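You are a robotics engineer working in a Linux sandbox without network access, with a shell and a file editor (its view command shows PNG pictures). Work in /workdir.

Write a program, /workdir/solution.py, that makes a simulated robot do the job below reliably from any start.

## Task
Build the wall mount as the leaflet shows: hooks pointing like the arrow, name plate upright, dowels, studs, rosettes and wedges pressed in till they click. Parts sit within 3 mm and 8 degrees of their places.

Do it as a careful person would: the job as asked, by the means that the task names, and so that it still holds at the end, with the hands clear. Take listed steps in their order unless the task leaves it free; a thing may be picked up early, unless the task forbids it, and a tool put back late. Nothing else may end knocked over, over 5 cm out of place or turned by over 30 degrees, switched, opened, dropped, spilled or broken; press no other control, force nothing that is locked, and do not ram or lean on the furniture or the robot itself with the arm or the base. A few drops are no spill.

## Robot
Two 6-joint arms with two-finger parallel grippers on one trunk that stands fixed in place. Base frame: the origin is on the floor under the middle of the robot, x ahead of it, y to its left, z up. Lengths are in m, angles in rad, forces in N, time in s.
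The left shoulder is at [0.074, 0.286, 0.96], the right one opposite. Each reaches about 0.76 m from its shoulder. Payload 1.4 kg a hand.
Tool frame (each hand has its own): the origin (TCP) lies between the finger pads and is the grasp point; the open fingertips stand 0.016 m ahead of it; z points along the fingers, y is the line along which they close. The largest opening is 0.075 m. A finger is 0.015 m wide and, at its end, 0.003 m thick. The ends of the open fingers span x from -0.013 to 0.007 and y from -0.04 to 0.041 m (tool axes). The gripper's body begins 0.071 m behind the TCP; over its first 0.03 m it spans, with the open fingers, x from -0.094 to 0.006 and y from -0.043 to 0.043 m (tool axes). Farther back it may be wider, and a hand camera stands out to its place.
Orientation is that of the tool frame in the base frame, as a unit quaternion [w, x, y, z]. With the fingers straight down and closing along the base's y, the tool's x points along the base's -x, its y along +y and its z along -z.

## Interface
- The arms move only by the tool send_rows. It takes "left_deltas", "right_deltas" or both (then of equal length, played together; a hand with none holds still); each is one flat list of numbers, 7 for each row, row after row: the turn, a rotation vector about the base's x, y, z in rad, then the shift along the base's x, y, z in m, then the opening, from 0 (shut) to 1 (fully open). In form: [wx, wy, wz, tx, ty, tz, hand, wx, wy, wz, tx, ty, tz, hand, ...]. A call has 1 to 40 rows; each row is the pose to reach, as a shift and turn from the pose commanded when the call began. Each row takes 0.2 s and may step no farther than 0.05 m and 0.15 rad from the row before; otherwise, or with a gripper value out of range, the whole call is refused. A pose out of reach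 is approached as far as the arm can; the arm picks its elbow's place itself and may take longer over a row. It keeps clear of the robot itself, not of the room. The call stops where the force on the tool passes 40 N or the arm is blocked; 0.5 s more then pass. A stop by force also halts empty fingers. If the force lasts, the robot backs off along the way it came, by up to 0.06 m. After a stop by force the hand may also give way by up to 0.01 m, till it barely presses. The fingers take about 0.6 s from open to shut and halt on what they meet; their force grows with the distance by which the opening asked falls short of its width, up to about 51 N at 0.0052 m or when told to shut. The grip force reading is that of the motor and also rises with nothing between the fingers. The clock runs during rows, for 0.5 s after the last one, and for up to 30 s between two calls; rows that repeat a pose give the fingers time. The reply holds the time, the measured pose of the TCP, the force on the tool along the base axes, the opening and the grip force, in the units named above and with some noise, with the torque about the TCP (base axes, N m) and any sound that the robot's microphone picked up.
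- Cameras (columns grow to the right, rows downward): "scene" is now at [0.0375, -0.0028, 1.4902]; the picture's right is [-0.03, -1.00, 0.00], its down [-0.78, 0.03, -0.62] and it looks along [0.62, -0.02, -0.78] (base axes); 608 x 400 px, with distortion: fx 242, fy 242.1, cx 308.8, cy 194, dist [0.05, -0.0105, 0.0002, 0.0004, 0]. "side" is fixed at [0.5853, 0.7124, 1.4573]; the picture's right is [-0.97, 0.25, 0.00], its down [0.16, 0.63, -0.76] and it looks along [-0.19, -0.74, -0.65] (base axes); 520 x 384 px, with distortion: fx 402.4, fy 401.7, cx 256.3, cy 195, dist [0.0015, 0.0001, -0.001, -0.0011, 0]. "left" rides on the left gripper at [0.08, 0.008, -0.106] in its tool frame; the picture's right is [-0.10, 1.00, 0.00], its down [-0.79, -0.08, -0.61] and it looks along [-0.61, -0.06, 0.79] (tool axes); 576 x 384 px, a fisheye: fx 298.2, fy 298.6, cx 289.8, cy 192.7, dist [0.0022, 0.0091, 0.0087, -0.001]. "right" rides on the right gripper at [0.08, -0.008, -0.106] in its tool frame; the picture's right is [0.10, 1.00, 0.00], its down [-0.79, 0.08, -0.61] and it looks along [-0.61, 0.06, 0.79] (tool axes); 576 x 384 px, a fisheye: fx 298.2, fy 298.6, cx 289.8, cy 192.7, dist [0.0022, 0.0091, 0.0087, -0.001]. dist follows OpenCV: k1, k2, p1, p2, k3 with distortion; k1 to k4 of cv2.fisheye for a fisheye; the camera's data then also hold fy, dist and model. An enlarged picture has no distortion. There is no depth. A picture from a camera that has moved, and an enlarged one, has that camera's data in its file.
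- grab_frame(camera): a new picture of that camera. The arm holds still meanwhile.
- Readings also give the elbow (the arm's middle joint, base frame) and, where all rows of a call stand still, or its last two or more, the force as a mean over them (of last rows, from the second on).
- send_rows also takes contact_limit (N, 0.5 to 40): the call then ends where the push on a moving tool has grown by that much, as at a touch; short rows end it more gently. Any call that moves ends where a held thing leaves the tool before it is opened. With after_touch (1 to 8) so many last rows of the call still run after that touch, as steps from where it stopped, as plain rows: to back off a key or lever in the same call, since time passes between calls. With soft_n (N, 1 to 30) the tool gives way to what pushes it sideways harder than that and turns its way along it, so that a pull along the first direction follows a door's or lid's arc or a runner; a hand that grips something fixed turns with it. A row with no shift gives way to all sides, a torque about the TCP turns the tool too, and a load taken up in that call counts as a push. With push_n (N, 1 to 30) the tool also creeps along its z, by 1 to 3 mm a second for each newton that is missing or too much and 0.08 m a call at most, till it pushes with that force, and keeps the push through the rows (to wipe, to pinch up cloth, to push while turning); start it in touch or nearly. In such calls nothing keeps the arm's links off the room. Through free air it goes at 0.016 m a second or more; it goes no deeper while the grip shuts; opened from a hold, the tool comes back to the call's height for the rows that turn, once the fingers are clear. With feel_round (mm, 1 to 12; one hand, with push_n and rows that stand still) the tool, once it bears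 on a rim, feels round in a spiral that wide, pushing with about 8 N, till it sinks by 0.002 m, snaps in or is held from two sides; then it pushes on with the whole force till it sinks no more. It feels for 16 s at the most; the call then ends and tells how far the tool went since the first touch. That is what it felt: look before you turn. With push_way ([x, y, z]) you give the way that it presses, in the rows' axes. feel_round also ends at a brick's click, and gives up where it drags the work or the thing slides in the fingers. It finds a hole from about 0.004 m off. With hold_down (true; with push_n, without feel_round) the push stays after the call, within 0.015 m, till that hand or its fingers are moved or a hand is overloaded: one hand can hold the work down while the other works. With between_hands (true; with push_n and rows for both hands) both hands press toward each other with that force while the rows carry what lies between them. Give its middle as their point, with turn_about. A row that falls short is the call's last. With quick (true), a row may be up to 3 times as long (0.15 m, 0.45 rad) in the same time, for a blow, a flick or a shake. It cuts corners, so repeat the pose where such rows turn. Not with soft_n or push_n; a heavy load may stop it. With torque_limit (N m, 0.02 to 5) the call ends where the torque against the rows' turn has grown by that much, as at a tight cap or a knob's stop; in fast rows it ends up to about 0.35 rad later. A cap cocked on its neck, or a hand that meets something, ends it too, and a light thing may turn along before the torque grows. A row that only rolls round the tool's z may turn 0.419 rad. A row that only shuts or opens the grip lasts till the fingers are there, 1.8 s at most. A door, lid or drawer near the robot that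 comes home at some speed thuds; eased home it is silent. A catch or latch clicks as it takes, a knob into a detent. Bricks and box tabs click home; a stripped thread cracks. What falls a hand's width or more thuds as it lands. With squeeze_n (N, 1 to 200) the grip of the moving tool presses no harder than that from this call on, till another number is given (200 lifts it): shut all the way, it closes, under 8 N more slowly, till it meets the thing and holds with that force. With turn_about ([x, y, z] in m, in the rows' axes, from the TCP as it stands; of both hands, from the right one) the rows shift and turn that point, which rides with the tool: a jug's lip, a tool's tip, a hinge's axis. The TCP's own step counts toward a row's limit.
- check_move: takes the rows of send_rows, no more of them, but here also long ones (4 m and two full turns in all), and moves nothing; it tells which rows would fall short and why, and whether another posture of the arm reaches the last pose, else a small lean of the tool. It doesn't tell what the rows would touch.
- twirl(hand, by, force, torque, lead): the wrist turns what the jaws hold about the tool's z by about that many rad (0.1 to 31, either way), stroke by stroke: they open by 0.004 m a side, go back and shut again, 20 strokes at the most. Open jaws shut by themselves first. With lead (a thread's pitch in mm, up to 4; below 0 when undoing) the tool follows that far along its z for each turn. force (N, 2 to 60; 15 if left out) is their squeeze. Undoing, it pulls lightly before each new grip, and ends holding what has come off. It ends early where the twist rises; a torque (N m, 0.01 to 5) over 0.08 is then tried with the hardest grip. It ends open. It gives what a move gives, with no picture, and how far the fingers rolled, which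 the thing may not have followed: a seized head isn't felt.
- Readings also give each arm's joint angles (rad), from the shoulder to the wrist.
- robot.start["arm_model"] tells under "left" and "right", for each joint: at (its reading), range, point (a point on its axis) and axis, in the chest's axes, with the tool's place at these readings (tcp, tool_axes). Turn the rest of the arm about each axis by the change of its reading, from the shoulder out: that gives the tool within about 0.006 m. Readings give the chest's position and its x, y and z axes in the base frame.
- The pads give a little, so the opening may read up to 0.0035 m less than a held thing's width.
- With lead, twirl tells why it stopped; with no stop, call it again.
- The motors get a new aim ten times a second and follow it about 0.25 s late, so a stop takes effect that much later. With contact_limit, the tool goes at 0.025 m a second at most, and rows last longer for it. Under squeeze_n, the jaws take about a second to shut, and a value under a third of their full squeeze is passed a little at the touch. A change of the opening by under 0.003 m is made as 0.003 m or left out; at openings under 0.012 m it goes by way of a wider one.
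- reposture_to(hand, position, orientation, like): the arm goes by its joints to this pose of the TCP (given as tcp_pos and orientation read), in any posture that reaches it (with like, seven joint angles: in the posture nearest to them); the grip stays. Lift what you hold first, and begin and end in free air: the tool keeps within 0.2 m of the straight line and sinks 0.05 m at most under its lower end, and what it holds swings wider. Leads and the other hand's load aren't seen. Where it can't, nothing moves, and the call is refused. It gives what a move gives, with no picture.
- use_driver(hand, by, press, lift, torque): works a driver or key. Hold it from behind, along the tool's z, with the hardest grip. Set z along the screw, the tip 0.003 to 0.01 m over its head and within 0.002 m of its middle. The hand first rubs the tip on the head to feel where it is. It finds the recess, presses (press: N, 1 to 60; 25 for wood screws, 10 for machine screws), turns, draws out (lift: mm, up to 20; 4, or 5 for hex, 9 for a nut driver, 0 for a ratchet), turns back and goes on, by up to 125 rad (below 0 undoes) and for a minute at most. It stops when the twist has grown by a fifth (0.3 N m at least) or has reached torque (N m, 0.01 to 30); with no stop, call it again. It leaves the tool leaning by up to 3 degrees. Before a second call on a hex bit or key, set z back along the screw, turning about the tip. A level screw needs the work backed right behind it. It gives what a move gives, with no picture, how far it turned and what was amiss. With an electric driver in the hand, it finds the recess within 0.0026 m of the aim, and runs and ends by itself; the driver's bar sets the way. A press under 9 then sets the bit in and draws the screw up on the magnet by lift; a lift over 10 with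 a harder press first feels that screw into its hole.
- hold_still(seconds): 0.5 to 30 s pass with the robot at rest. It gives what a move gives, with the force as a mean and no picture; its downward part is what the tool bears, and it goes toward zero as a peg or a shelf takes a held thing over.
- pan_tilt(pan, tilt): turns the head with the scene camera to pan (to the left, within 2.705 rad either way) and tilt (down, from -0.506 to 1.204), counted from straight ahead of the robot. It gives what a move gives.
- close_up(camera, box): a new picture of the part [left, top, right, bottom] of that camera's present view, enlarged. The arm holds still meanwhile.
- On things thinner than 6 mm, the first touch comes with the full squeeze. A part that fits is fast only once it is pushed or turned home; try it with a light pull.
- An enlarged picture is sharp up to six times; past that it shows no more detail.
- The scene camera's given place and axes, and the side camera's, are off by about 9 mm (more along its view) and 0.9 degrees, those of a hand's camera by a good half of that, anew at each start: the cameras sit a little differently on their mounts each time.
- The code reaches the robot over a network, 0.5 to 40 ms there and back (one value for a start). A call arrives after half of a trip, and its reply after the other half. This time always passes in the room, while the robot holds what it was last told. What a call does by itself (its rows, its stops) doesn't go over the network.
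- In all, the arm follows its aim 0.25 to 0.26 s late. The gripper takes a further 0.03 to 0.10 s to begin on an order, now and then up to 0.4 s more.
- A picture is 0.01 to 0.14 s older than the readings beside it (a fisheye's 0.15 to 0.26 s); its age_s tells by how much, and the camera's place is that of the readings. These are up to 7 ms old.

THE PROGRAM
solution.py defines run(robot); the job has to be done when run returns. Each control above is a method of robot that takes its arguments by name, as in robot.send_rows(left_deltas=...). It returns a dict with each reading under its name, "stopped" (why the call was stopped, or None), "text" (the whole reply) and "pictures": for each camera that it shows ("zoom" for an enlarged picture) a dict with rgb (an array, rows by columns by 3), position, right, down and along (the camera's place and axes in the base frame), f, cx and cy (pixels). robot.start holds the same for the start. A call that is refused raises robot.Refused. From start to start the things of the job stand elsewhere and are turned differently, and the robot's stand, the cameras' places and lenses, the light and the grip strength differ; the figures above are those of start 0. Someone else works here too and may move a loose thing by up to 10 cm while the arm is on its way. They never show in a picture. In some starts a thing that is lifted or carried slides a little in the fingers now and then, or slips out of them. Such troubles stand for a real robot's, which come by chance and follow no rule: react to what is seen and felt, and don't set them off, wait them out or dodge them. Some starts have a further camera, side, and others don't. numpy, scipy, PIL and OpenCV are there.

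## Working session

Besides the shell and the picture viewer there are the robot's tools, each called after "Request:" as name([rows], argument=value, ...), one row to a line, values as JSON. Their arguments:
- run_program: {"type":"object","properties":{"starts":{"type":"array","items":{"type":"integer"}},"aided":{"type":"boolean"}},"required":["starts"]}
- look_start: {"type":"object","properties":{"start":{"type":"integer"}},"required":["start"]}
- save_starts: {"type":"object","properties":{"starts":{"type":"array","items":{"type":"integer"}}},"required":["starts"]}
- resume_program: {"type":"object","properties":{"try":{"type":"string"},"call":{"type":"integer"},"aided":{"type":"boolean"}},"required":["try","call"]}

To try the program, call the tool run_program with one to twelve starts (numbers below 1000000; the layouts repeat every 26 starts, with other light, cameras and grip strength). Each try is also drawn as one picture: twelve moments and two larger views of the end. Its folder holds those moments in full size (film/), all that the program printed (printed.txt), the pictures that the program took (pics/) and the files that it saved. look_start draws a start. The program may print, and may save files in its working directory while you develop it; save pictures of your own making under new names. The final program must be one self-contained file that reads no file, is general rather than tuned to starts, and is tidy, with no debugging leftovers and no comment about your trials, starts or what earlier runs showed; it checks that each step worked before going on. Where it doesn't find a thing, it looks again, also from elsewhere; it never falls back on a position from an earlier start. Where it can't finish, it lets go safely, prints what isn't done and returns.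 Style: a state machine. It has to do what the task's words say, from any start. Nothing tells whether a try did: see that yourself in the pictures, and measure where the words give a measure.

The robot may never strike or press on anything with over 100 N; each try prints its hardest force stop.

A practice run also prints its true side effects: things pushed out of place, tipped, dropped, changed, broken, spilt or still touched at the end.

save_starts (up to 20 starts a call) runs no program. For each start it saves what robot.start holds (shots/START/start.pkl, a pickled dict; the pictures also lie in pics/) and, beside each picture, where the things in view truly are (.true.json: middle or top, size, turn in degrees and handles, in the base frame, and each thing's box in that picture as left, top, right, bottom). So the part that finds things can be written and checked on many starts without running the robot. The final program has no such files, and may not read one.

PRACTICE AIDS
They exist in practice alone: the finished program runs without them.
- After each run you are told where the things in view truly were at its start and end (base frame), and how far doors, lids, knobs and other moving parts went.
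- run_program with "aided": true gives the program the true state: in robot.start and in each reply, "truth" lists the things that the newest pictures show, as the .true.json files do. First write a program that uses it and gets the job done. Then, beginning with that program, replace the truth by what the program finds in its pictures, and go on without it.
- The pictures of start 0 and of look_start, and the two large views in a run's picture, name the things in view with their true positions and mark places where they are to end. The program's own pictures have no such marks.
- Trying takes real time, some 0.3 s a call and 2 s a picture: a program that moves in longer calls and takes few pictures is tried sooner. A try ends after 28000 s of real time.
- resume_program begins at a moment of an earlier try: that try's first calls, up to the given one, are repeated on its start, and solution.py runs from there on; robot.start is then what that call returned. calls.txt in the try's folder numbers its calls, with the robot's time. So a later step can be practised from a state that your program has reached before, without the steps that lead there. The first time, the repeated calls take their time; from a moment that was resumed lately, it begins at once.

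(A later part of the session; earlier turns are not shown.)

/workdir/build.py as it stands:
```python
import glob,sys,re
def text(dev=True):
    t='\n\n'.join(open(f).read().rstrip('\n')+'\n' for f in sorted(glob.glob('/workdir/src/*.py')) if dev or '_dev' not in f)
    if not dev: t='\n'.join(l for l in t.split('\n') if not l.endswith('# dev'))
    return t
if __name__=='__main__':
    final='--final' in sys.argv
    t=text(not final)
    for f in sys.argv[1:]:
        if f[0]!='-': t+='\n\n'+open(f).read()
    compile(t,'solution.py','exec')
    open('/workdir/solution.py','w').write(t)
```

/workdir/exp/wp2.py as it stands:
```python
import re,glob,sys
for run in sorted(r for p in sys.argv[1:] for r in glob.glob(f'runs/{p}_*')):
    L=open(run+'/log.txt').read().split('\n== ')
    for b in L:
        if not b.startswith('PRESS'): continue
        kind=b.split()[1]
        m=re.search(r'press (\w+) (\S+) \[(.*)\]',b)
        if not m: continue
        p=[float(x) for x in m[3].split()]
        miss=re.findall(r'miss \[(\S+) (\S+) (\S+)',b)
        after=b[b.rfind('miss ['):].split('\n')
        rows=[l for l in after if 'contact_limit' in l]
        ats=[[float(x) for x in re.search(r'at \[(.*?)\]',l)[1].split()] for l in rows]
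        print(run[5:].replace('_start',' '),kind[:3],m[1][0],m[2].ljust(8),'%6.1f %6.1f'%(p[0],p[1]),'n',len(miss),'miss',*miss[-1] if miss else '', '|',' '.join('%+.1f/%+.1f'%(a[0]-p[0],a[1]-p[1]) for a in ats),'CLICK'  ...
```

```bash
cd /workdir && cat src/58_planning.py
```

```text
# ---------------------------------------------------------------- planning

# From roomy to tight: the play of each open finger, the room at its side in mm, the room below it, and the cost.
ROOMS = ((7 * MM, 4, 2.5 * MM, 0.0), (4.5 * MM, 2, 1.5 * MM, 0.35), (2.5 * MM, 1, 0.7 * MM, 1.1),
         (2 * MM, 0, 0.0, 4.0))
# How unsure it is to put a part down in each of its rests for a new grip; None where that isn't done.
UNSURE = {DOWEL: (0.3, 0.5), BATTEN: (0.2, None, None), PLATE: (0.2, None, None, 1.0, 1.0), STUD: (None, 0.8, 0.8),
          ROSETTE: (0.3, 0.3, 0.6, 0.6), HOOK: (0.2, 0.3, 0.3, 0.3, None, None), WEDGE: (0.9, 0.3, 1.5, None)}

# A part is let go this far over the ground if the fingers reach below it.
DROP_HEIGHT = 6 * MM

Station = namedtuple("Station", "pose tool play place")
Transfer = namedtuple("Transfer", "arm part width retreat source target cost")


class Surroundings:
    """The things that a hand has to keep clear of, and the tool poses at which something has gone wrong."""

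    def __init__(self, relief, failures=()):
        self.relief, self.failures = relief, failures
        self.grown = [relief.grown(side) for _, side, _, _ in ROOMS]

    def room(self, tools, widths, retreats):
        """For each tool pose, the first of ROOMS that it has, also on its way back; len(ROOMS) if none."""
        def clear(chosen, k, points, shares):
            for share in shares:
                poses = (tools[chosen] @ pose(np.outer(retreats[chosen], -EZ * share))).astype(np.float32)
                chosen = chosen[self.grown[k].clearance(apply(poses, points)) > ROOMS[k][2]]
            return chosen

        found = np.full(len(tools), len(ROOMS))
        for width in np.unique(widths):
            chosen = np.flatnonzero((widths == width) & (self.grown[0].clearance(wrist_points(tools)) > 0))
            for k in reversed(range(len(ROOMS))):
                gap = round((width + 2 * ROOMS[k][0]) / MM)
                chosen = clear(chosen, k, finger_points(gap, round(width / MM)), (0, 0.5, 1))
                if k >= 2:
                    chosen = clear(chosen, 0 if k == 2 else k, body_points(gap + (6 if k == 2 else 0)), (0, 1))
                found[chosen] = k
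        return found

    def drawbacks(self, tools, points):
        """What it costs at each tool pose that the camera doesn't see these points, that it is too low to see the
        tray well, or that the pose has failed before."""
        eyes = tools[:, :3] @ CAMERA
        costs = 1 - self.relief.openness(eyes, points[::len(points) // 9 + 1]) + 25 * np.maximum(0.06 - eyes[:, 2], 0)
        for failure in self.failures:
            near = np.flatnonzero(np.linalg.norm(tools[:, :3, 3] - failure[:3, 3], axis=1) < 0.03)
            if len(near):
                far, turn = apart(tools[near], failure)
                costs[near] += 1.5 * np.exp(-(far / 0.015) ** 2 - (turn / 0.3) ** 2)
        return costs

    def free_spots(self, radius, count, highest):
        """Level spots up to that height with that much room around them, roomiest first, as (x, y, z)."""
        heights = self.relief.heights[::2, ::2]
        level = (cv2.dilate(heights, None) - cv2.erode(heights, None) < MM) & (heights < highest + MM)
        x, y = np.moveaxis(np.moveaxis(np.indices(heights.shape), 0, -1) * 2 * MM + Relief.CORNER, -1, 0)
        level &= (x > MAT[0]) & (x < MAT[1]) & (np.abs(y) < MAT[2] + 0.1)
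        room = cv2.distanceTransform(level.astype(np.uint8), cv2.DIST_L2, 3) * 2 * MM
        merit = np.where(room > radius, np.minimum(room, radius + 0.02) - 0.04 * np.hypot(x + 0.1, y) + 1, 0)
        spots = []
        while len(spots) < count and merit.max() > 0:
            best = np.unravel_index(merit.argmax(), merit.shape)
            spots.append((x[best], y[best], heights[best]))
            merit[np.hypot(x - x[best], y - y[best]) < 0.06] = 0
        return spots


def strain(arm, tools):
    """The cost of each tool pose for an arm: infinite out of reach, and rising toward the joints' limits."""
    margin = arm.margin(tools)
    return np.where(margin > 0.06, 0.5 * np.maximum(1 - margin / 0.4, 0) ** 2 + 5 * np.maximum(0.18 - margin, 0), np.inf)


class Stop:
    """A pose of a part, with what it costs each arm to hold it there in each grip."""

    def __init__(self, kind, grips, T, arms, toll=0.0, place=None, rise=0.02, floor=TABLE):
        poses = alike(kind, T)
        self.kind, self.pose, self.toll, self.place, self.grips = kind, T, toll, place, grips
        up = poses[:, 2, :3]
        level = (np.abs(up @ grips.poses[:, :3, 1].T) < 0.52) & (up @ grips.poses[:, :3, 2].T < -0.4)
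        which, self.grip = np.nonzero(level)
        self.poses = poses[which]
        self.tools = self.poses @ grips.poses[self.grip]
        self.keep((self.tools[:, 2, :3] @ GRIPPER_CORNERS.T).min(1) + self.tools[:, 2, 3] > floor + 0.7 * MM)
        self.costs = np.array([np.maximum(strain(arm, self.tools), strain(arm, shifted(self.tools, EZ * rise)))
                               for arm in arms]) + 0.3 * (1 - self.tools[:, 2, 2] ** 2) * (2 if place else 1)
        self.rooms = None
        self.tabulate()

    def keep(self, chosen):
        self.grip, self.poses, self.tools = self.grip[chosen], self.poses[chosen], self.tools[chosen]

    def tabulate(self):
        reached = np.isfinite(self.costs).any(0)
        self.keep(reached)
        self.costs = self.costs[:, reached]
        self.rooms = None if self.rooms is None else self.rooms[reached]
        self.table = np.full((len(self.costs), len(self.grips.poses)), np.inf, np.float32)
        for row, costs in zip(self.table, self.costs):
            np.minimum.at(row, self.grip, costs)

    def check(self, surroundings):
        """Adds what the things around cost; until then, the costs are hopeful."""
        self.rooms = surroundings.room(self.tools, self.grips.widths[self.grip], self.grips.retreats[self.grip])
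        self.costs = self.costs + np.array([room[3] for room in ROOMS] + [np.inf])[self.rooms]
        self.tabulate()
        self.costs += 0.6 * surroundings.drawbacks(self.tools, apply(self.pose, self.kind.shape.skin))
        self.tabulate()

    def station(self, arm_index, grip):
        best = np.where(self.grip == grip, self.costs[arm_index], np.inf).argmin()
        return Station(self.poses[best], self.tools[best], ROOMS[self.rooms[best]][0], self.place)


def stops_between(kind, grips, arms, surroundings, on_board=True, drop=0.0):
    """The poses in which a part may be let go, so far over the ground, to be taken anew; a pale one would hardly
    show on the board."""
    highest = BOARD if on_board and kind.colour != "pale" else 0
    stops = [Stop(kind, grips, T, arms, 0.4, floor=T[2, 3]) for T in kind.seats
             if surroundings.relief.clearance(apply(T, kind.shape.skin)) > -MM]
    for rest, toll in zip(kind.rests, UNSURE[kind]):
        if toll is not None:
            radius = np.linalg.norm(apply(rest.pose, kind.shape.corners)[:, :2], axis=1).max()
            for spot in surroundings.free_spots(min(radius, 0.045) + 8 * MM, 12, highest):
                for yaw in np.arange(0, max(rest.period, 0.1) - 0.01, np.pi / 6):
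                    T = flat_pose(*spot, yaw) @ rest.pose
                    if surroundings.grown[0].clearance(apply(T, kind.shape.skin)) > -MM:
                        stops.append(Stop(kind, grips, shifted(T, EZ * drop), arms, toll, floor=spot[2]))
    return stops


def stops_at(places, grips, arms):
    """The poses in which a part may be let go at these places; short of home, it has to be pressed afterwards."""
    return [Stop(place.kind, grips, shifted(place.pose, EZ * short), arms, 0.8 * (short > 0) + short * 90, place,
                 place.travel + 5 * MM - short)
            for place in places for short in np.arange(0, place.travel - 4 * MM if place.clicks else MM, 3 * MM)]


def cheapest_route(start, stops, goals, surroundings, most):
    """The cost and the legs (arm's index, grip, stop, next stop) of the best way to a goal in so many legs at most."""
    weakness, nodes = start.grips.weakness + 1, [start, *stops, *goals]
    tolls = np.array([node.toll for node in nodes], np.float32)
    tables = np.array([node.table for node in nodes]).reshape(len(nodes), -1)
    while True:
        left = np.where(np.arange(len(nodes)) > len(stops), tolls, np.inf)
        choices = []
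        for _ in range(most):
            ahead = np.flatnonzero(np.isfinite(left))
            onward = tables[ahead] + left[ahead, None]
            totals = tables + (onward.min(0, initial=np.inf) + np.tile(weakness, 2)).astype(np.float32)
            choices.append((totals.argmin(1), ahead[onward.argmin(0)] if len(ahead) else None))
            left = np.where(np.arange(len(nodes)) > len(stops), tolls, totals.min(1) + tolls)
        if not np.isfinite(left[0]):
            return np.inf, []
        legs, visited = [], [0]
        for holds, targets in reversed(choices):
            if visited[-1] <= len(stops):
                hold = holds[visited[-1]]
                legs.append((*divmod(hold, len(weakness)), nodes[visited[-1]], nodes[targets[hold]]))
                visited.append(targets[hold])
        unchecked = [k for k in set(visited) if nodes[k].rooms is None]
        if not unchecked:
            return left[0], legs
        for k in unchecked:
            nodes[k].check(surroundings)
            tables[k] = nodes[k].table.ravel()


def plan_transfer(part, places, arms, surroundings, most):
    """The first leg of the best way to bring a part to one of the places, or off the board if none are given."""
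    kind, grips, sunk = part.kind, grips_of(part.kind), -surroundings.relief.grown(-1).clearance(part.skin)
    if kind in (BATTEN, PLATE) and not lies_level(part):
        grips = also_askew(grips)
    start = Stop(kind, grips, shifted(part.pose, EZ * sunk * (MM < sunk < 3.5 * MM)), arms)
    start.check(surroundings)
    if not len(start.tools):
        return None
    stops = stops_between(kind, grips, arms, surroundings) if most > 1 and places else []
    goals = stops_at(places, grips, arms) if places else stops_between(kind, grips, arms, surroundings, on_board=False)
    cost, legs = cheapest_route(start, stops, goals, surroundings, most)
    if not legs and most > 1 and not lies_level(part):
        cost, legs = cheapest_route(start, [], stops_between(kind, grips, arms, surroundings, False, DROP_HEIGHT), surroundings, 1)
        cost += 9
    if not legs:
        return None
    log("route", kind.name, cost, [(int(a), (t.pose[:3, 3] / MM).round().tolist(), round(float(t.pose[2, 2]), 1)) for a, _, _, t in legs])  # dev
    arm, grip, source, target = legs[0]
    return Transfer(arms[arm], part, grips.widths[grip], grips.retreats[grip],
                    source.station(arm, grip), target.station(arm, grip), cost)


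def plan_release(transfer, held, places, surroundings):
    """Where to let go of a part that lies in the tool frame at held: at one of the places, else on a free spot."""
    kind, arms = transfer.part.kind, [transfer.arm]
    grips = SimpleNamespace(poses=inverse(held)[None], widths=np.array([transfer.width]),
                            retreats=np.array([transfer.retreat]))
    for drop in (None, 0.0, DROP_HEIGHT):
        stops = stops_at(places, grips, arms) if drop is None else stops_between(kind, grips, arms, surroundings, drop=drop)
        stops = [stop for stop in stops if len(stop.tools)]
        for stop in stops:
            stop.check(surroundings)
        best = min(stops, key=lambda stop: stop.toll + stop.table.min(), default=None)
        if best and len(best.tools):
            return best.station(0, 0)
    return None


def cheapest_pose(arms, tools, costs):
    """The arm and the tool pose with the least of these costs; None if all are infinite."""
    arm, best = np.unravel_index(costs.argmin(), costs.shape)
    return (arms[arm], tools[best]) if np.isfinite(costs[arm, best]) else None


def plan_look(part, arms, surroundings):
    """The arm and the tool pose from which its camera sees a part best; None if there is none."""
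    yaws, tilts, backs = box_corners(np.arange(-150, 151, 15) * DEG, np.arange(-20, 61, 10) * DEG, (0.075, 0.11, 0.15)).T
    tools = np.array([tool_pose(part.middle, yaw, tilt) @ pose((-0.015, 0, -back))
                      for yaw, tilt, back in zip(yaws, tilts, backs)])
    costs = np.array([strain(arm, tools) for arm in arms]) + tilts ** 2 + 6 * backs
    clear = np.minimum(*map(surroundings.grown[0].clearance, (apply(tools, hand_points(FULL_GAP)), wrist_points(tools))))
    return cheapest_pose(arms, tools, np.where(clear > 0.015, costs + 2 * surroundings.drawbacks(tools, part.skin), np.inf))


@functools.lru_cache(maxsize=None)
def touching_poses(yaws):
    """Tool poses in which the shut fingers have their lowest spot at the origin."""
    tools = []
    for yaw, tilt, lean in itertools.product(yaws, range(-30, 56, 5), range(-45, 46, 5)):
        T = tool_pose((0, 0, 0), yaw * DEG, tilt * DEG) @ pose(R=rotation(EX * lean * DEG))
        if T[2, 2] < -0.55:
            corners = apply(T, box_corners((FINGER[0, 1], FINGER_EDGE), (-3 * MM, 3 * MM), [TIP]))
            lowness = np.exp((corners[:, 2].min() - corners[:, 2]) / MM)
            tools.append(shifted(T, -np.average(corners, 0, lowness)))
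    return np.array(tools)


def plan_touch(spot, arms, surroundings, yaws=range(-150, 151, 15), stroke=np.zeros(3), beside=None):
    """The arm and the tool pose with which the shut fingers touch a spot and can go on by the stroke; None if none can.

    Beside is the relief of a thing that they have to come down past.
    """
    tools = shifted(touching_poses(yaws), spot)
    shifts = np.linspace(0, stroke, 4 if stroke.any() else 1)
    costs = np.array([np.max([strain(arm, shifted(tools, by)) for by in (*shifts, EZ * 0.02)], axis=0) for arm in arms])
    fingers, body = finger_points(0, 0), body_points(0)
    keep = np.isfinite(costs).any(0) & (beside is None or beside.clearance(apply(tools, fingers)) > 0)
    tools, costs = tools[keep], costs[:, keep]
    if not keep.any():
        return None
    costs += 2 * (1 - tools[:, 2, 2] ** 2) + 0.1 * (tools[:, 0, 0] + 1) + 0.3 * surroundings.drawbacks(tools, spot[None])
    ways = [shifted(tools, by).astype(np.float32) for by in shifts]
    bodies = [surroundings.grown[0].clearance(apply(way, body)) for way in ways]
    tolls = np.full(len(tools), np.inf)
    for grown, (_, _, below, toll) in reversed(list(zip(surroundings.grown, ROOMS))):
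        tolls[np.min(bodies + [grown.clearance(apply(way, fingers)) for way in ways], axis=0) > below] = toll
    return cheapest_pose(arms, tools, costs + tolls)


def plan_shove(part, arms, surroundings):
    """The arm, the tool pose, the stroke and the downward force with which the shut fingers move a part to where it is
    easier to take; None if they can't. They push it from the side where there is room, else they draw it by its top."""
    kind, skin, relief = part.kind, part.skin, surroundings.relief
    low, high = skin[:, 2].min(), skin[:, 2].max()
    crowding = Relief(cv2.GaussianBlur(np.maximum(relief.heights - np.float32(low), 0), (0, 0), 25))

    def cost(stroke):
        T = shifted(part.pose, stroke - EZ * max(relief.clearance(skin + stroke), 0))
        end, stop = part.middle + stroke, Stop(kind, grips_of(kind), T, arms)
        stop.check(surroundings)
        remoteness = np.abs(end[:2] - (-0.12, 0)) @ (16, 8)
        return min(stop.table.min(), 4) + 100 * (crowding.at(end) + overhang(kind, T, relief)) + remoteness

    least = min(relief.clearance(skin), 0) - 1.5 * MM
    strokes = sorted((stroke for length in (0.015, 0.035, 0.06) for stroke in drum(0, 0, length, [0])
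                      if relief.clearance(skin + np.linspace(stroke / 12, stroke, 12)[:, None]).min() > least
                      and part.middle[0] + stroke[0] > min(MAT[0] + 0.03, part.middle[0] - MM)), key=cost)
    beside = Relief().plus(shapes_of([part])).grown(2)
    for stroke, gap in itertools.product(strokes[:20], (7 * MM, 14 * MM)):
        way, offsets = unit(stroke), (skin - part.middle) * (1, 1, 0)
        back = gap - (offsets @ way)[np.abs(offsets @ np.cross(EZ, way)) < 5 * MM].min()
        spot = part.middle - way * back
        spot[2] = max(surroundings.grown[2].at(spot) + 2.6 * MM, low + 2.6 * MM, high - 8 * MM)
        tried = any(np.linalg.norm(apply(T, EZ * TIP) - spot) < 0.012 for T in surroundings.failures)
        if spot[2] < high - 2 * MM and not tried:
            found = plan_touch(spot, arms, surroundings, stroke=stroke + way * (gap - 3 * MM), beside=beside)
            if found:
                return *found, stroke + way * (gap - 3 * MM), 0
    top = skin[(skin[:, 2] - np.linalg.norm((skin - part.middle)[:, :2], axis=1)).argmax()]
    for stroke in strokes[:4]:
        found = plan_touch(top, arms, surroundings, stroke=stroke)
        if found:
            return *found, stroke, 6
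    return None
```

```bash
cd /workdir && cat src/62_holding.py src/65_bench.py
```

```text
# ---------------------------------------------------------------- parts seen from near

# The reaches of a fit to a close-up, from round to round.
FINE = (2 * MM, 1 * MM, 0.5 * MM, 0.35 * MM)
# The support of its edges with which a part is surely there, and with which it may be where it is expected.
SURE, FAIR = 0.53, 0.35
FIRM_GROUND = BARE_TRAY.grown(-2)


def likely_moves_of(part):
    """How far a part that stands by itself is likely to be from where it was seen."""
    if part.place:
        return likely_moves(1 * MM, 2 * MM, 2 * DEG, 2 * DEG)
    level = any(abs(part.pose[2, :3] @ rest.pose[2, :3]) > 0.995 for rest in part.kind.rests[:2])
    spins = is_round(part.kind) and abs(part.pose[2, 2]) > 0.97
    return likely_moves(2 * MM, (0.3 if level else 1.5) * MM, (1 if level else 4) * DEG, 1e-4 if spins else 5 * DEG)


def rival_poses(part, open_places):
    """Other poses in which a part may be that doesn't show well where it was seen, each with a toll on its support."""
    def part_way_in(place):
        return [(0.03, shifted(place.pose, EZ * up)) for up in np.arange(0, place.travel + MM, 3 * MM)]

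    T, place = part.pose, part.place
    if place and place.clicks:
        return part_way_in(place)
    near, far = drum(0, 0, 4 * MM, [0])[::4], drum(0, 0, 9 * MM, [0])[::2]
    rivals = [(0.05, shifted(T, by)) for by in (*near, *far)]
    rivals += [(0.05, nudged(T, np.r_[0, 0, 0, 0, 0, turn * DEG], part.middle)) for turn in (-7, 7)]
    if place:
        return [(-0.1, place.pose)] + rivals * (part.kind is not HOOK)
    rivals += [rival for place in open_places if place.kind is part.kind and apart(place.pose, T)[0] < 0.04
               for rival in part_way_in(place)]
    rivals += [(0.05, seat) for seat in part.kind.seats if apart(seat, T)[0] < 0.04]
    return rivals + [(0.15 if part.seen_closely else 0.06, shifted(U, by))
                     for U in turned_over(part.kind, T) for by in (0, *near)]


def every_way(part, eye, relief):
    """The poses of a part in each of its rests and leans, turned all round, standing where the eye sees its middle."""
    poses = [flat_pose(0, 0, 0, yaw) @ rest.pose for rest in (*part.kind.rests, *part.kind.leans)
             for yaw in np.arange(0, max(rest.period, 0.1) - 0.01, np.pi / 6)]
    poses = [shifted(T, part.middle - apply(T, part.kind.shape.middle)) for T in poses]
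    return [nearest_footing(part.kind, T, eye, relief) for T in poses]


def with_peg(view, guess, others):
    """A rosette's rim looks alike from both sides. If a guess has the dome toward the camera where the view shows
    the peg, the guess for that; else the guess itself."""
    T, moves = guess.pose, likely_moves(2 * MM, 2 * MM, 6 * DEG, 6 * DEG)
    centre, axis = apply(T, EZ * 0.016), T[:3, 2]
    sight = unit(view.eye - centre)
    for other in (-axis, axis - 2 * (axis @ sight) * sight) if axis @ sight > 0.3 else ():
        turn = unit(np.cross(axis, other + T[:3, 0] * 1e-3)) * np.arccos(np.clip(axis @ other, -1, 1))
        U, weights = fit_pose([view], ROSETTE.shape, nudged(T, np.r_[0, 0, 0, turn], centre), moves, others, (3 * MM, *FINE[:3]))
        if weights.mean() > 0.55 and fit_pose([view], PEG, U, moves * 0.01, others, FINE[2:3])[1].mean() > 0.58:
            return Guess(weights.mean(), U)
    return guess


def red_share(view, line):
    """The share of a contour within which the view is red."""
    inside = sample(view.blurred(1.5), view.project((line.points - line.out * MM)[line.contour]))
    return (inside[:, 0] > 1.8 * inside[:, 1]).sum() / max(len(inside), 1)


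def fit_at_rest(part, close, others, earlier, open_places=()):
    """The edges' support and the pose of a part that stands by itself, by a close-up and by earlier views."""
    kind, moves = part.kind, likely_moves_of(part)
    relief = BARE_TRAY.plus(others[2:])
    highest = relief.grown(2)
    least = 0.4 * len(kind.shape.seen_from(apply(inverse(part.pose), close.eye)))

    def fit(views, T, freedom, reaches, toll=0.0):
        T, weights = fit_pose(views, kind.shape, T, freedom, others, reaches)
        skin = apply(T, kind.shape.skin)
        amiss = max(-FIRM_GROUND.clearance(skin) - 1.5 * MM, min(highest.clearance(skin) - 2.5 * MM, 2.5 * MM), 0)
        return Guess(weights.sum() / (max(len(weights), least) + 3) - toll - 60 * amiss, T)

    def finish(T, toll):
        T = fit([*earlier, close], T, moves, FINE[1:3]).pose
        if kind.colour == "red":
            toll += 0.6 * max(0.7 - red_share(close, outline(close, kind.shape, T, others)), 0)
        return fit([close], T, moves * 0.1, FINE[2:3], toll)

    def roam(poses, freedom, toll):
        """The best that comes of these poses when the likeliest are changed at random, by less and less."""
        random = np.random.default_rng(0)
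        guesses = [fit([close], T, freedom, (4 * MM, *FINE[1:3])) for T in poses]
        for scale in (1, 1, 0.6, 0.6, 0.3):
            guesses = best_first(guesses)[:4]
            guesses += [fit([close], nudged(T, random.normal(0, scale, 6) @ freedom, apply(T, kind.shape.middle)), freedom,
                            (scale * 2 * MM, FINE[2])) for _, T in guesses for _ in range(6)]
        return finish(best_first(guesses)[0].pose, toll)

    best = finish(fit([close], part.pose, moves, (5 * MM, 2 * MM)).pose, 0)
    if best.score < 0.7 or not part.seen_closely:
        rough = [(fit([close], T, moves, (3 * MM, 1.5 * MM), toll), toll) for toll, T in rival_poses(part, open_places)]
        rough.sort(key=lambda entry: -entry[0].score)
        best = best_first([best] + [finish(guess.pose, toll) for guess, toll in rough[:4]])[0]
        enough = FAIR if part.place and not part.place.clicks else SURE
        if best.score < enough:
            best = best_first([best, roam([best.pose, part.pose], moves, 0.04)])[0]
        if best.score < enough:
            starts = [best.pose, *(guess.pose for guess, _ in rough[:8])]
            starts += [] if part.place else every_way(part, close.eye, relief.grown(-1))
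            found = roam(starts, likely_moves(2 * MM, 2 * MM, 7 * DEG, 7 * DEG), 0.06)
            best = found if found.score > SURE else best
    if kind is ROSETTE and not part.place:
        best = with_peg(close, best, others)
    if kind is PLATE and abs(best.pose[2, 2]) > 0.7 and not earlier:
        T, clear = read_label(close, best.pose)
        log("label", clear, apart(T, best.pose)[1])  # dev
        best = Guess(best.score, T) if clear > 0.08 else best
    return best


def pinched(held, grip):
    """Where a part that lies between open fingers at held comes to lie when they shut on it in about that grip."""
    pad = pose(EZ * 0.01)
    return nudged(inverse(grip), difference(held @ grip @ pad, pad) * (1, 0, 1, 0, 1, 0), pad[:3, 3])


def keeps_still(view, earlier, shape, T, fingers):
    """Whether the grain of a held part shows just where it did in an earlier picture of the hand's camera."""
    scale = view.scale_at(T[:3, 3]) * MM
    inside = cv2.erode(painted(view, *fingers, painted(view, shape, T), 0), None, iterations=int(scale) + 1) > 0
    pixels = np.stack(np.meshgrid(*map(np.arange, view.size)), -1)
    grains = []
    for light in (view.light, sample(earlier.light, (pixels - view.middle) / view.focal * earlier.focal + earlier.middle)):
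        smooth = cv2.GaussianBlur(np.log(light.sum(2) + 0.02), (0, 0), max(scale * 0.7, 1), sigmaY=max(scale / 4, 0.8))
        bends = cv2.Sobel(smooth, cv2.CV_32F, 0, 2)
        grains.append(bends / np.sqrt(cv2.GaussianBlur(bends * bends, (0, 0), scale * 2) + 1e-12) * inside)
    here, *aside = ((grains[0] * np.roll(grains[1], int(by * scale), 0)).sum() / (inside.sum() + 200)
                    for by in (0, *np.outer((0.6, 1, 1.5, 2, 2.5, 3), (1, -1)).ravel()))
    return here > max(max(aside) + 0.04, 0.14)


def fit_in_fingers(view, shape, T, tool, others, still, pressing, margin):
    """The edges' support and the pose of a held part that was last at T. If it seems to have slid along the pads or
    turned between them, that has to fit better by the margin and by a toll; one that keeps still has not slid."""
    x, y, z = tool[:3, :3].T
    across, none = unit(np.cross(y, apply(T, shape.middle) - view.eye)), np.zeros(3)
    moves = np.array([(*across * 1.2 * MM, *none), (*np.cross(y, across) * 0.35 * MM, *none), (*y * 0.7 * MM, *none),
                      (*none, *y * 0.8 * DEG), (*none, *x * 2 * DEG), (*none, *z * 1 * DEG)])

    def telling(line):
        """How much each point tells of a move between the pads."""
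        return 1 - 0.6 * (line.out @ y) ** 2

    def fit(start, freedom, reaches):
        U, _ = fit_pose([view], shape, start, freedom, others, reaches, 0.05 * MM + shape.rounding * 0.3)
        line = outline(view, shape, U, others)
        if len(line.points) < 8:
            return Guess(0.0, start)
        match = EdgeMatch(view, line, max(2.0, 0.8 * MM * view.scale_at(U[:3, 3])))
        weights = match.nearest(np.zeros(len(line.points)), 0.4)[1]
        return Guess(0.3 + telling(line) @ (weights - 0.3) / max(telling(line).sum(), total), U)

    def likeliest(changes, freedom, reaches):
        """The tolls and the guesses that come of the best few of these tolls, shifts and turns."""
        rough = [(toll, fit(nudged(T, np.r_[shift, y * angle * DEG], apply(tool, EZ * 0.01)), freedom, reaches))
                 for toll, shift, angle in changes]
        rough.sort(key=lambda entry: entry[0] - entry[1].score)
        return [(toll, fit(guess.pose, freedom, FINE[2:])) for toll, guess in rough[:4]]

    total = telling(outline(view, shape, T, others)).sum()
    near = fit(T, moves, FINE)
    if near.score > (0.42 if still else 0.7):
        return near
    slides = (0,) if still else (0, 2, 4, 6, 8, 11) + (-2, -4, -6) * pressing
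    down = unit(y * y[2] - EZ) * MM
    found = [(0, near)] + likeliest([(margin + 0.012 * abs(slide) + (0.15 if angle else 0.03), down * slide, angle)
                                     for slide in slides for angle in (0, 4, -4, 9, -9, 15, -15)
                                     if slide * angle == 0 or near.score < 0.4], moves, FINE[:2])
    if not pressing and max(guess.score for _, guess in found) < 0.45:
        found += likeliest([(margin + 0.15, way * 4 * MM, angle) for way in (none, x, -x, z, -z) for angle in range(-40, 41, 8)],
                           likely_moves(2 * MM, 2 * MM, 0.05, 0.05), (4 * MM, *FINE[:2]))
    log("  slid?", slides[1:2], short(difference(near.pose, T)), near.score, *[(short(difference(g.pose, T)), round(float(g.score - t), 2)) for t, g in found[1::4]])  # dev
    return max(found, key=lambda entry: entry[1].score - entry[0])[1]


def fits_mouth(kind, miss, slack):
    """Whether a part that is off by this shift and turn will go into its place."""
    x, y, _, roll, pitch, yaw = np.abs(miss) / slack
    if is_round(kind):
        return np.hypot(x, y) < 0.72 * MM and max(roll, pitch) < 1.5 * DEG
    along, across, length = {HOOK: (1.5, 0.4, 12), BATTEN: (0.9, 1.0, 79), PLATE: (0.7, 0.7, 31), WEDGE: (0.7, 1.0, 0)}[kind]
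    return x < along * MM and y + length * MM * yaw < across * MM and max(roll, pitch) < 1.5 * DEG
# ---------------------------------------------------------------- the things on the table

class Bench:
    """What is known about the table and the parts on it."""
    FINDING_ORDER = (BATTEN, HOOK, PLATE, WEDGE, ROSETTE, STUD, DOWEL)

    def __init__(self, arms, leaflet, parts=None):
        self.leaflet = [(LEAFLET, leaflet)]
        self.ground = self.fixed_things(arms)
        self.parts, self.failures, self.doubts = parts or [], [], []
        self.latest, self.calm, self.count_when_calm = None, None, 0

    def fixed_things(self, arms):
        """The relief of the tray, the leaflet, the wall and the robot's platform."""
        ground = BARE_TRAY.plus(self.leaflet)
        tops = [apply(arms[0].base, box_corners((-0.2, 0.172), (-0.44, 0.44), [0.876])), *(arm.platform for arm in arms)]
        for top in sorted(tops, key=lambda top: top[0, 2]):
            ground.fill(top, top[0, 2])
        ground.fill(box_corners((-1, 1), (-1, WALL), [0]), 1)
        return ground

    def things(self, without=None):
        return shapes_of(part for part in self.parts if part is not without)

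    def relief(self, without=None):
        return self.ground.plus(self.things(without))

    def surroundings(self, without=None):
        return Surroundings(self.relief(without), self.failures)

    def loose(self, kind=None):
        return [part for part in self.parts if part.place is None and kind in (None, part.kind)]

    def strays(self):
        """The loose parts that lie on the board."""
        return [part for part in self.loose() if TRAY.solids[1].covers(part.skin, 3 * MM)]

    def missing(self, kind):
        return kind.count - sum(part.kind is kind for part in self.parts)

    def doubted(self, kind):
        return sum(part.kind is kind for part in self.doubts)

    def open_places(self):
        """The empty places of the first step that has any."""
        taken = [part.place for part in self.parts]
        return next(filter(None, ([place for place in stage if place not in taken] for stage in STAGES)), [])

    def stands_in(self, part, place):
        """Whether a part is in a place. Once later parts pin it there, it is not to be taken out for being askew."""
        pinned = any(other.place and place in other.place.guides for other in self.parts)
        return place.kind is part.kind and place.takes(part.pose, 3 if pinned else 1)

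    def place_taken_by(self, part):
        """The empty place in which a loose part stands already, or None."""
        return next((place for place in self.open_places() if self.stands_in(part, place)), None)

    def take_stock(self, view, covers=(), hints=()):
        """Checks the loose parts against a view straight down, and looks for those that are missing.

        A view without covers is the head camera's, and is compared with the calm one. Without hints, what is
        missing is put down where it is likeliest, as a doubtful part.
        """
        finder = Finder(view, [part for part in self.parts if part.place], [*self.leaflet, *covers], self.doubts,
                        None if covers else self.calm, self.open_places())
        for part in sorted(self.loose(), key=lambda part: np.linalg.norm(part.middle - view.eye)):
            merit = finder.confirm(part)
            unchanged = not covers and part.seen_closely and finder.unchanged(part)
            if merit is None or merit > 0.3 or unchanged or covers and part.seen_closely:
                finder.accept(part)
            if merit is None or merit < 0.5: log("confirm", part.kind.name, part.middle / MM, merit, unchanged)  # dev
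        self.parts = finder.parts
        known = len(self.parts)
        for sure in (True,) if hints else (True, False):
            for kind in filter(self.missing, self.FINDING_ORDER):
                least = 0.45 if sure else min(0.1 + 0.05 * self.doubted(kind), 0.4)
                finder.find(kind, self.missing(kind), least, hints)
        for part in self.parts[known:]:
            part.doubtful = bool(part.merit < 0.5 or self.calm is not None and not covers or self.place_taken_by(part))
        if not covers:
            self.latest = finder.evidence.light
        for part in self.parts[known:]: log("found", part.kind.name, part.merit, (part.middle / MM).round(1), part.pose[:3, 2].round(2), yaw_of(part.pose) / DEG)  # dev
        if len(self.parts) != known or known < 19: snap("stock", view, self.things(), 1)  # dev

    def settle(self):
        """Takes the head camera's latest view as the calm one, unless parts have gone missing."""
        if len(self.parts) >= self.count_when_calm:
            self.calm, self.count_when_calm = self.latest, len(self.parts)

    def loosen_near(self, spot):
        """Takes note that the push fit nearest to this spot has been heard to come out."""
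        fits = [part for part in self.parts if part.place and part.place.clicks]
        for part in sorted(fits, key=lambda part: np.linalg.norm(part.middle - spot))[:1]:
            part.home, part.doubtful = False, True

    def guides_of(self, place):
        """The parts through and along which a part goes into this place."""
        return [part for guide in place.guides for part in self.parts if part.place is guide]

    def play_at(self, place):
        """The shift and turn by which a place goes along with its guide."""
        for guide in self.guides_of(place) if place else ():
            return difference(guide.pose @ inverse(guide.place.pose) @ place.pose, place.pose) * (1, 1, 0, 0, 0, 1)
        return np.zeros(6)

    def next_transfer(self, parts, places, arms):
        """The best next move of one of these parts toward the places, or off the board if it is of another kind."""
        best = None
        for most, enough in ((1, 2.3), (4, 3.9)):
            for part in parts:
                transfer = plan_transfer(part, places if part.kind is places[0].kind else [], arms,
                                         self.surroundings(part), most)
                if transfer and (best is None or transfer.cost < best.cost):
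                    best = transfer
                if best and best.cost < enough:
                    return best
            if best and best.cost < 3.9:
                break
        return best
```

```bash
cd /workdir && python3 build.py && timeout 500 ./py exp/smoke.py 012_start19 29 2>&1 | tail -5; python3 exp/wp2.py 021 022 023 2>&1 | tail -70
```

```text
confirm hook [-121.0915  418.5231   35.0368] None False
    dowel [-1.0, -1.0]
== SURVEY dowel 40 s, cpu 40, 434 MB
  #53 t0 right 22  at [-334.3 -421.4  290.2] F [0, 0, 0] gap 26.0/0 
     lag [0.0 0.0 0.0 | 0.0 0.0 -0.0]
021 63 stu r +15/-45    -0.9   28.7 n 2 miss 0.8 0.1 0.6 | -0.4/+1.4 CLICK 
021 63 ros l +5/75      -0.3  136.1 n 3 miss 0.5 0.4 -0.3 | +0.3/-2.1 CLICK 
021 63 wed l +25/-85    22.0   72.8 n 2 miss -0.6 0.4 -0.6 | +1.0/-1.2 CLICK 
021 63 wed r +11/89     23.9  -72.5 n 4 miss -0.2 -0.8 -0.3 | +1.9/-2.0 CLICK 
021 64 dow r -35/-78    72.2   73.8 n 3 miss -0.1 -0.1 -0.8 | +4.3/+2.3 +4.4/+2.4 +3.4/+0.8 CLICK 
021 64 stu r +15/-75    -1.9   29.4 n 2 miss 0.2 -0.4 0.1 | -0.1/+1.9 CLICK 
021 64 wed r +32/81     20.8   76.1 n 2 miss 0.2 -0.1 0.9 | +3.8/+2.4 +4.6/+2.3 +3.2/+2.8 no 
021 64 wed r +32/81     21.8   76.1 n 1 miss -0.6 0.6 2.2 | +4.5/-1.8 +4.7/-2.1 +5.0/-0.5 no 
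021 64 wed r +32/81     19.8   76.1 n 1 miss 0.2 -0.8 3.5 | +3.0/+1.8 +3.3/+2.2 +3.5/+2.2 no 
021 64 wed l +47/-79    24.3   81.3 n 2 miss 0.3 -0.5 -0.4 | +3.2/+0.6 +4.6/+0.4 +5.0/+0.4 CLICK 
021 64 wed r +15/-90    23.0  -76.0 n 2 miss 0.1 -0.9 -0.4 | +1.4/+3.6 CLICK 
021 65 wed r +16/89     23.0  -72.5 n 3 miss 0.3 -0.2 0.6 | +2.7/-1.1 CLICK 
021 65 wed l +16/-89    23.0   72.5 n 1 miss -0.2 0.2 3.4 | +1.1/-0.0 CLICK 
021 67 wed l +10/-90    23.9   74.0 n 3 miss 0.3 0.6 -0.5 | +1.4/+3.1 CLICK 
021 67 wed r +10/90     23.9  -74.0 n 2 miss 0.5 0.3 0.5 | +0.7/-1.2 CLICK 
021 68 wed l +10/-90    23.9  -76.0 n 1 miss 0.6 -0.5 1.4 | -0.0/-0.2 CLICK 
021 68 wed l +10/-90    23.9   74.0 n 3 miss 0.6 -0.5 0.3 | +1.1/+1.6 CLICK 
021 69 wed r +14/88     23.9  -72.2 n 2 miss 0.2 0.5 1.0 | +1.4/-1.6 CLICK 
021 69 wed l +10/-90    23.9   74.0 n 2 miss 0.4 0.3 0.7 | +0.2/-0.7 CLICK 
021 70 wed r +10/90     23.9  -74.0 n 2 miss 0.6 -0.1 -0.0 | +1.2/-2.1 CLICK 
021 70 wed l +10/-90    23.9   74.0 n 2 miss 0.2 -0.3 0.8 | +0.3/+1.3 CLICK 
022 78 stu r +10/-60    -0.7   29.5 n 2 miss 0.2 0.5 0.4 | +1.1/+0.9 CLICK 
022 78 wed l +22/-86    22.0   72.2 n 2 miss 0.1 -0.1 0.1 | -0.2/+1.7 CLICK 
022 78 wed r +11/89     23.9  -72.5 n 4 miss -0.2 -0.0 -0.1 | +2.1/-2.1 CLICK 
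022 79 wed l +10/-90    23.9   74.0 n 2 miss -0.1 0.1 0.6 | +2.0/+1.9 CLICK 
022 79 wed r +10/90     23.9  -74.0 n 2 miss 0.2 0.5 2.2 | +1.1/-1.7 CLICK 
022 82 stu l +15/45     -0.9  -28.7 n 2 miss 0.7 -0.5 1.1 | -0.2/-3.2 CLICK 
022 82 ros r +5/-75     -0.3 -136.1 n 1 miss -0.1 -0.8 1.7 | +3.8/+1.1 CLICK 
022 82 wed r +22/86     22.0  -72.2 n 2 miss -0.7 0.0 -0.3 | +3.2/-0.4 CLICK 
022 82 wed l +11/-89    23.9   72.5 n 4 miss 0.1 0.5 -0.6 | +1.5/+1.8 CLICK 
022 83 dow l +25/90     74.6   76.0 n 2 miss 0.2 0.4 1.0 | +3.9/-2.0 +3.1/-2.3 +1.7/-2.2 CLICK 
022 83 stu l -16/76     -2.3  -30.9 n 4 miss 0.8 0.1 -0.3 | -0.6/-0.2 CLICK 
022 83 wed l +15/90     23.0   76.0 n 2 miss -0.5 -0.3 -0.6 | -0.3/-3.6 CLICK 
022 83 wed l +33/-82    19.6  -77.3 n 1 miss 0.7 0.1 0.6 | +1.6/-0.2 +4.6/+0.1 +3.2/+0.4 no 
022 83 wed l +33/-82    20.6  -77.3 n 1 miss 0.6 -0.4 3.0 | +4.1/+0.5 +4.3/+0.8 CLICK 
022 87 stu l +15/75     -1.9   32.5 n 2 miss -0.3 0.2 0.1 | +0.1/+0.1 CLICK 
022 87 stu l +20/75     -2.9  -29.2 n 2 miss -0.2 0.9 0.6 | -0.2/-2.1 CLICK 
022 87 wed r +33/82     19.6  -72.7 n 1 miss 0.8 -0.4 2.4 | +3.4/+2.0 +3.7/+2.1 CLICK 
022 87 wed l +15/90     23.0   76.0 n 1 miss -0.4 0.3 0.9 | +1.4/-0.2 CLICK 
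022 88 wed r +22/86     22.0  -72.2 n 2 miss 0.1 -0.2 1.1 | +3.1/-1.7 CLICK 
022 88 wed l +11/-89    23.9   72.5 n 4 miss -0.5 -0.4 -0.9 | +2.1/+1.7 CLICK 
022 92 wed r +11/89     23.9  -72.5 n 1 miss -0.7 0.3 1.9 | +1.1/-1.3 CLICK 
022 92 wed l +10/-90    23.9   74.0 n 3 miss -0.8 0.3 -0.1 | +1.1/+1.4 CLICK 
023 80 stu l +10/45     -0.3   32.7 n 2 miss 0.1 0.2 -0.2 | +0.3/-0.4 CLICK 
023 80 stu l +10/75     -1.1  -29.7 n 3 miss 0.6 0.2 1.1 | -0.7/-2.0 CLICK 
023 80 bat l +7/45       2.2   76.5 n 3 miss -0.7 -0.5 -1.6 | -0.3/-1.0 +0.2/+0.0 +0.4/+0.3 no 
023 80 wed r +22/86     22.0  -72.2 n 1 miss -0.5 0.5 2.0 | +1.4/-0.4 CLICK 
023 80 wed l +11/-89    23.9   72.5 n 1 miss -0.2 0.0 -0.5 | +0.8/+1.4 CLICK 
023 81 bat r +0/-30     -0.9  -74.5 n 2 miss 0.2 -0.7 -0.3 | -0.2/-0.8 -0.2/-0.4 +0.9/+0.3 no 
023 81 bat r +0/-30      0.3  -75.3 n 3 miss 0.4 0.6 0.6 | +1.1/-0.0 +1.0/-0.2 +1.2/-0.5 no 
023 81 stu r +7/-15      2.2   29.7 n 2 miss 0.6 -0.4 -1.0 | -0.4/+1.2 CLICK 
023 81 stu r +5/-0       2.5  -31.0 n 2 miss -0.8 -0.4 0.2 | +0.3/-1.4 CLICK 
023 81 ros l +7/30       1.8  136.8 n 3 miss 0.3 0.3 0.6 | -0.3/-1.8 CLICK 
023 81 wed r +14/88     23.9   77.8 n 2 miss -0.1 0.3 -0.3 | +1.1/-1.1 CLICK 
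023 81 bat r -25/-100    1.7  -76.4 n 3 miss 0.6 0.5 0.3 | +0.1/+3.3 +0.3/+4.7 -0.7/+4.6 no 
023 84 dow l +0/-0     -78.0  -75.0 n 1 miss -0.8 -0.1 0.8 | +0.0/-1.0 CLICK 
023 84 stu l +5/-15      2.4  -31.6 n 3 miss 0.4 0.4 0.6 | -0.1/-0.9 CLICK 
023 84 ros r +0/-0       1.0 -135.0 n 2 miss 0.8 0.1 0.9 | +0.0/+1.9 CLICK 
023 84 bat r -33/-82     1.8  -79.6 n 3 miss -0.2 0.7 0.4 | -1.9/+3.5 -1.5/+4.2 -1.5/+2.9 no 
023 85 stu r +10/-75    -1.1   29.7 n 4 miss 0.8 0.9 -0.0 | -1.0/+1.4 CLICK 
023 85 ros r +7/-30      1.8 -136.8 n 2 miss 0.1 -0.8 0.1 | -0.1/+1.4 CLICK 
023 86 stu l +15/75     -1.9  -29.4 n 3 miss -0.4 -0.2 -0.9 | +0.4/-1.9 CLICK 
023 86 wed l +15/90     23.0   76.0 n 2 miss 0.2 -0.2 0.8 | +1.1/-2.3 CLICK 
023 86 wed l +32/-81    20.8  -76.1 n 2 miss -0.4 -0.3 0.1 | +3.1/-1.8 +4.6/-2.1 +5.3/-2.1 no 
023 86 wed l +33/-82    20.6  -77.3 n 3 miss -0.4 0.1 -0.3 | +4.5/+0.6 +4.3/+0.6 +6.8/+1.3 no 
023 86 wed l +32/-81    19.8  -76.1 n 2 miss 0.3 -0.2 -0.1 | +0.1/-1.1 -0.7/+0.2 -1.3/-2.3 no 
023 86 wed l -31/95     25.5  -71.3 n 2 miss -0.3 -0.6 -0.6 | -0.5/-2.9 +1.2/-3.0 -0.7/-2.3 CLICK 
023 89 stu r +15/-45    -0.9   28.7 n 2 miss 0.1 0.6 0.0 | +1.5/+2.2 CLICK 
023 89 wed r +11/89     23.9  -72.5 n 2 miss -0.6 0.5 -2.4 | +1.8/-1.7 CLICK 
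023 89 wed l +25/-85    22.0   72.8 n 2 miss -0.8 0.4 -0.3 | +1.5/-1.6 CLICK 
```

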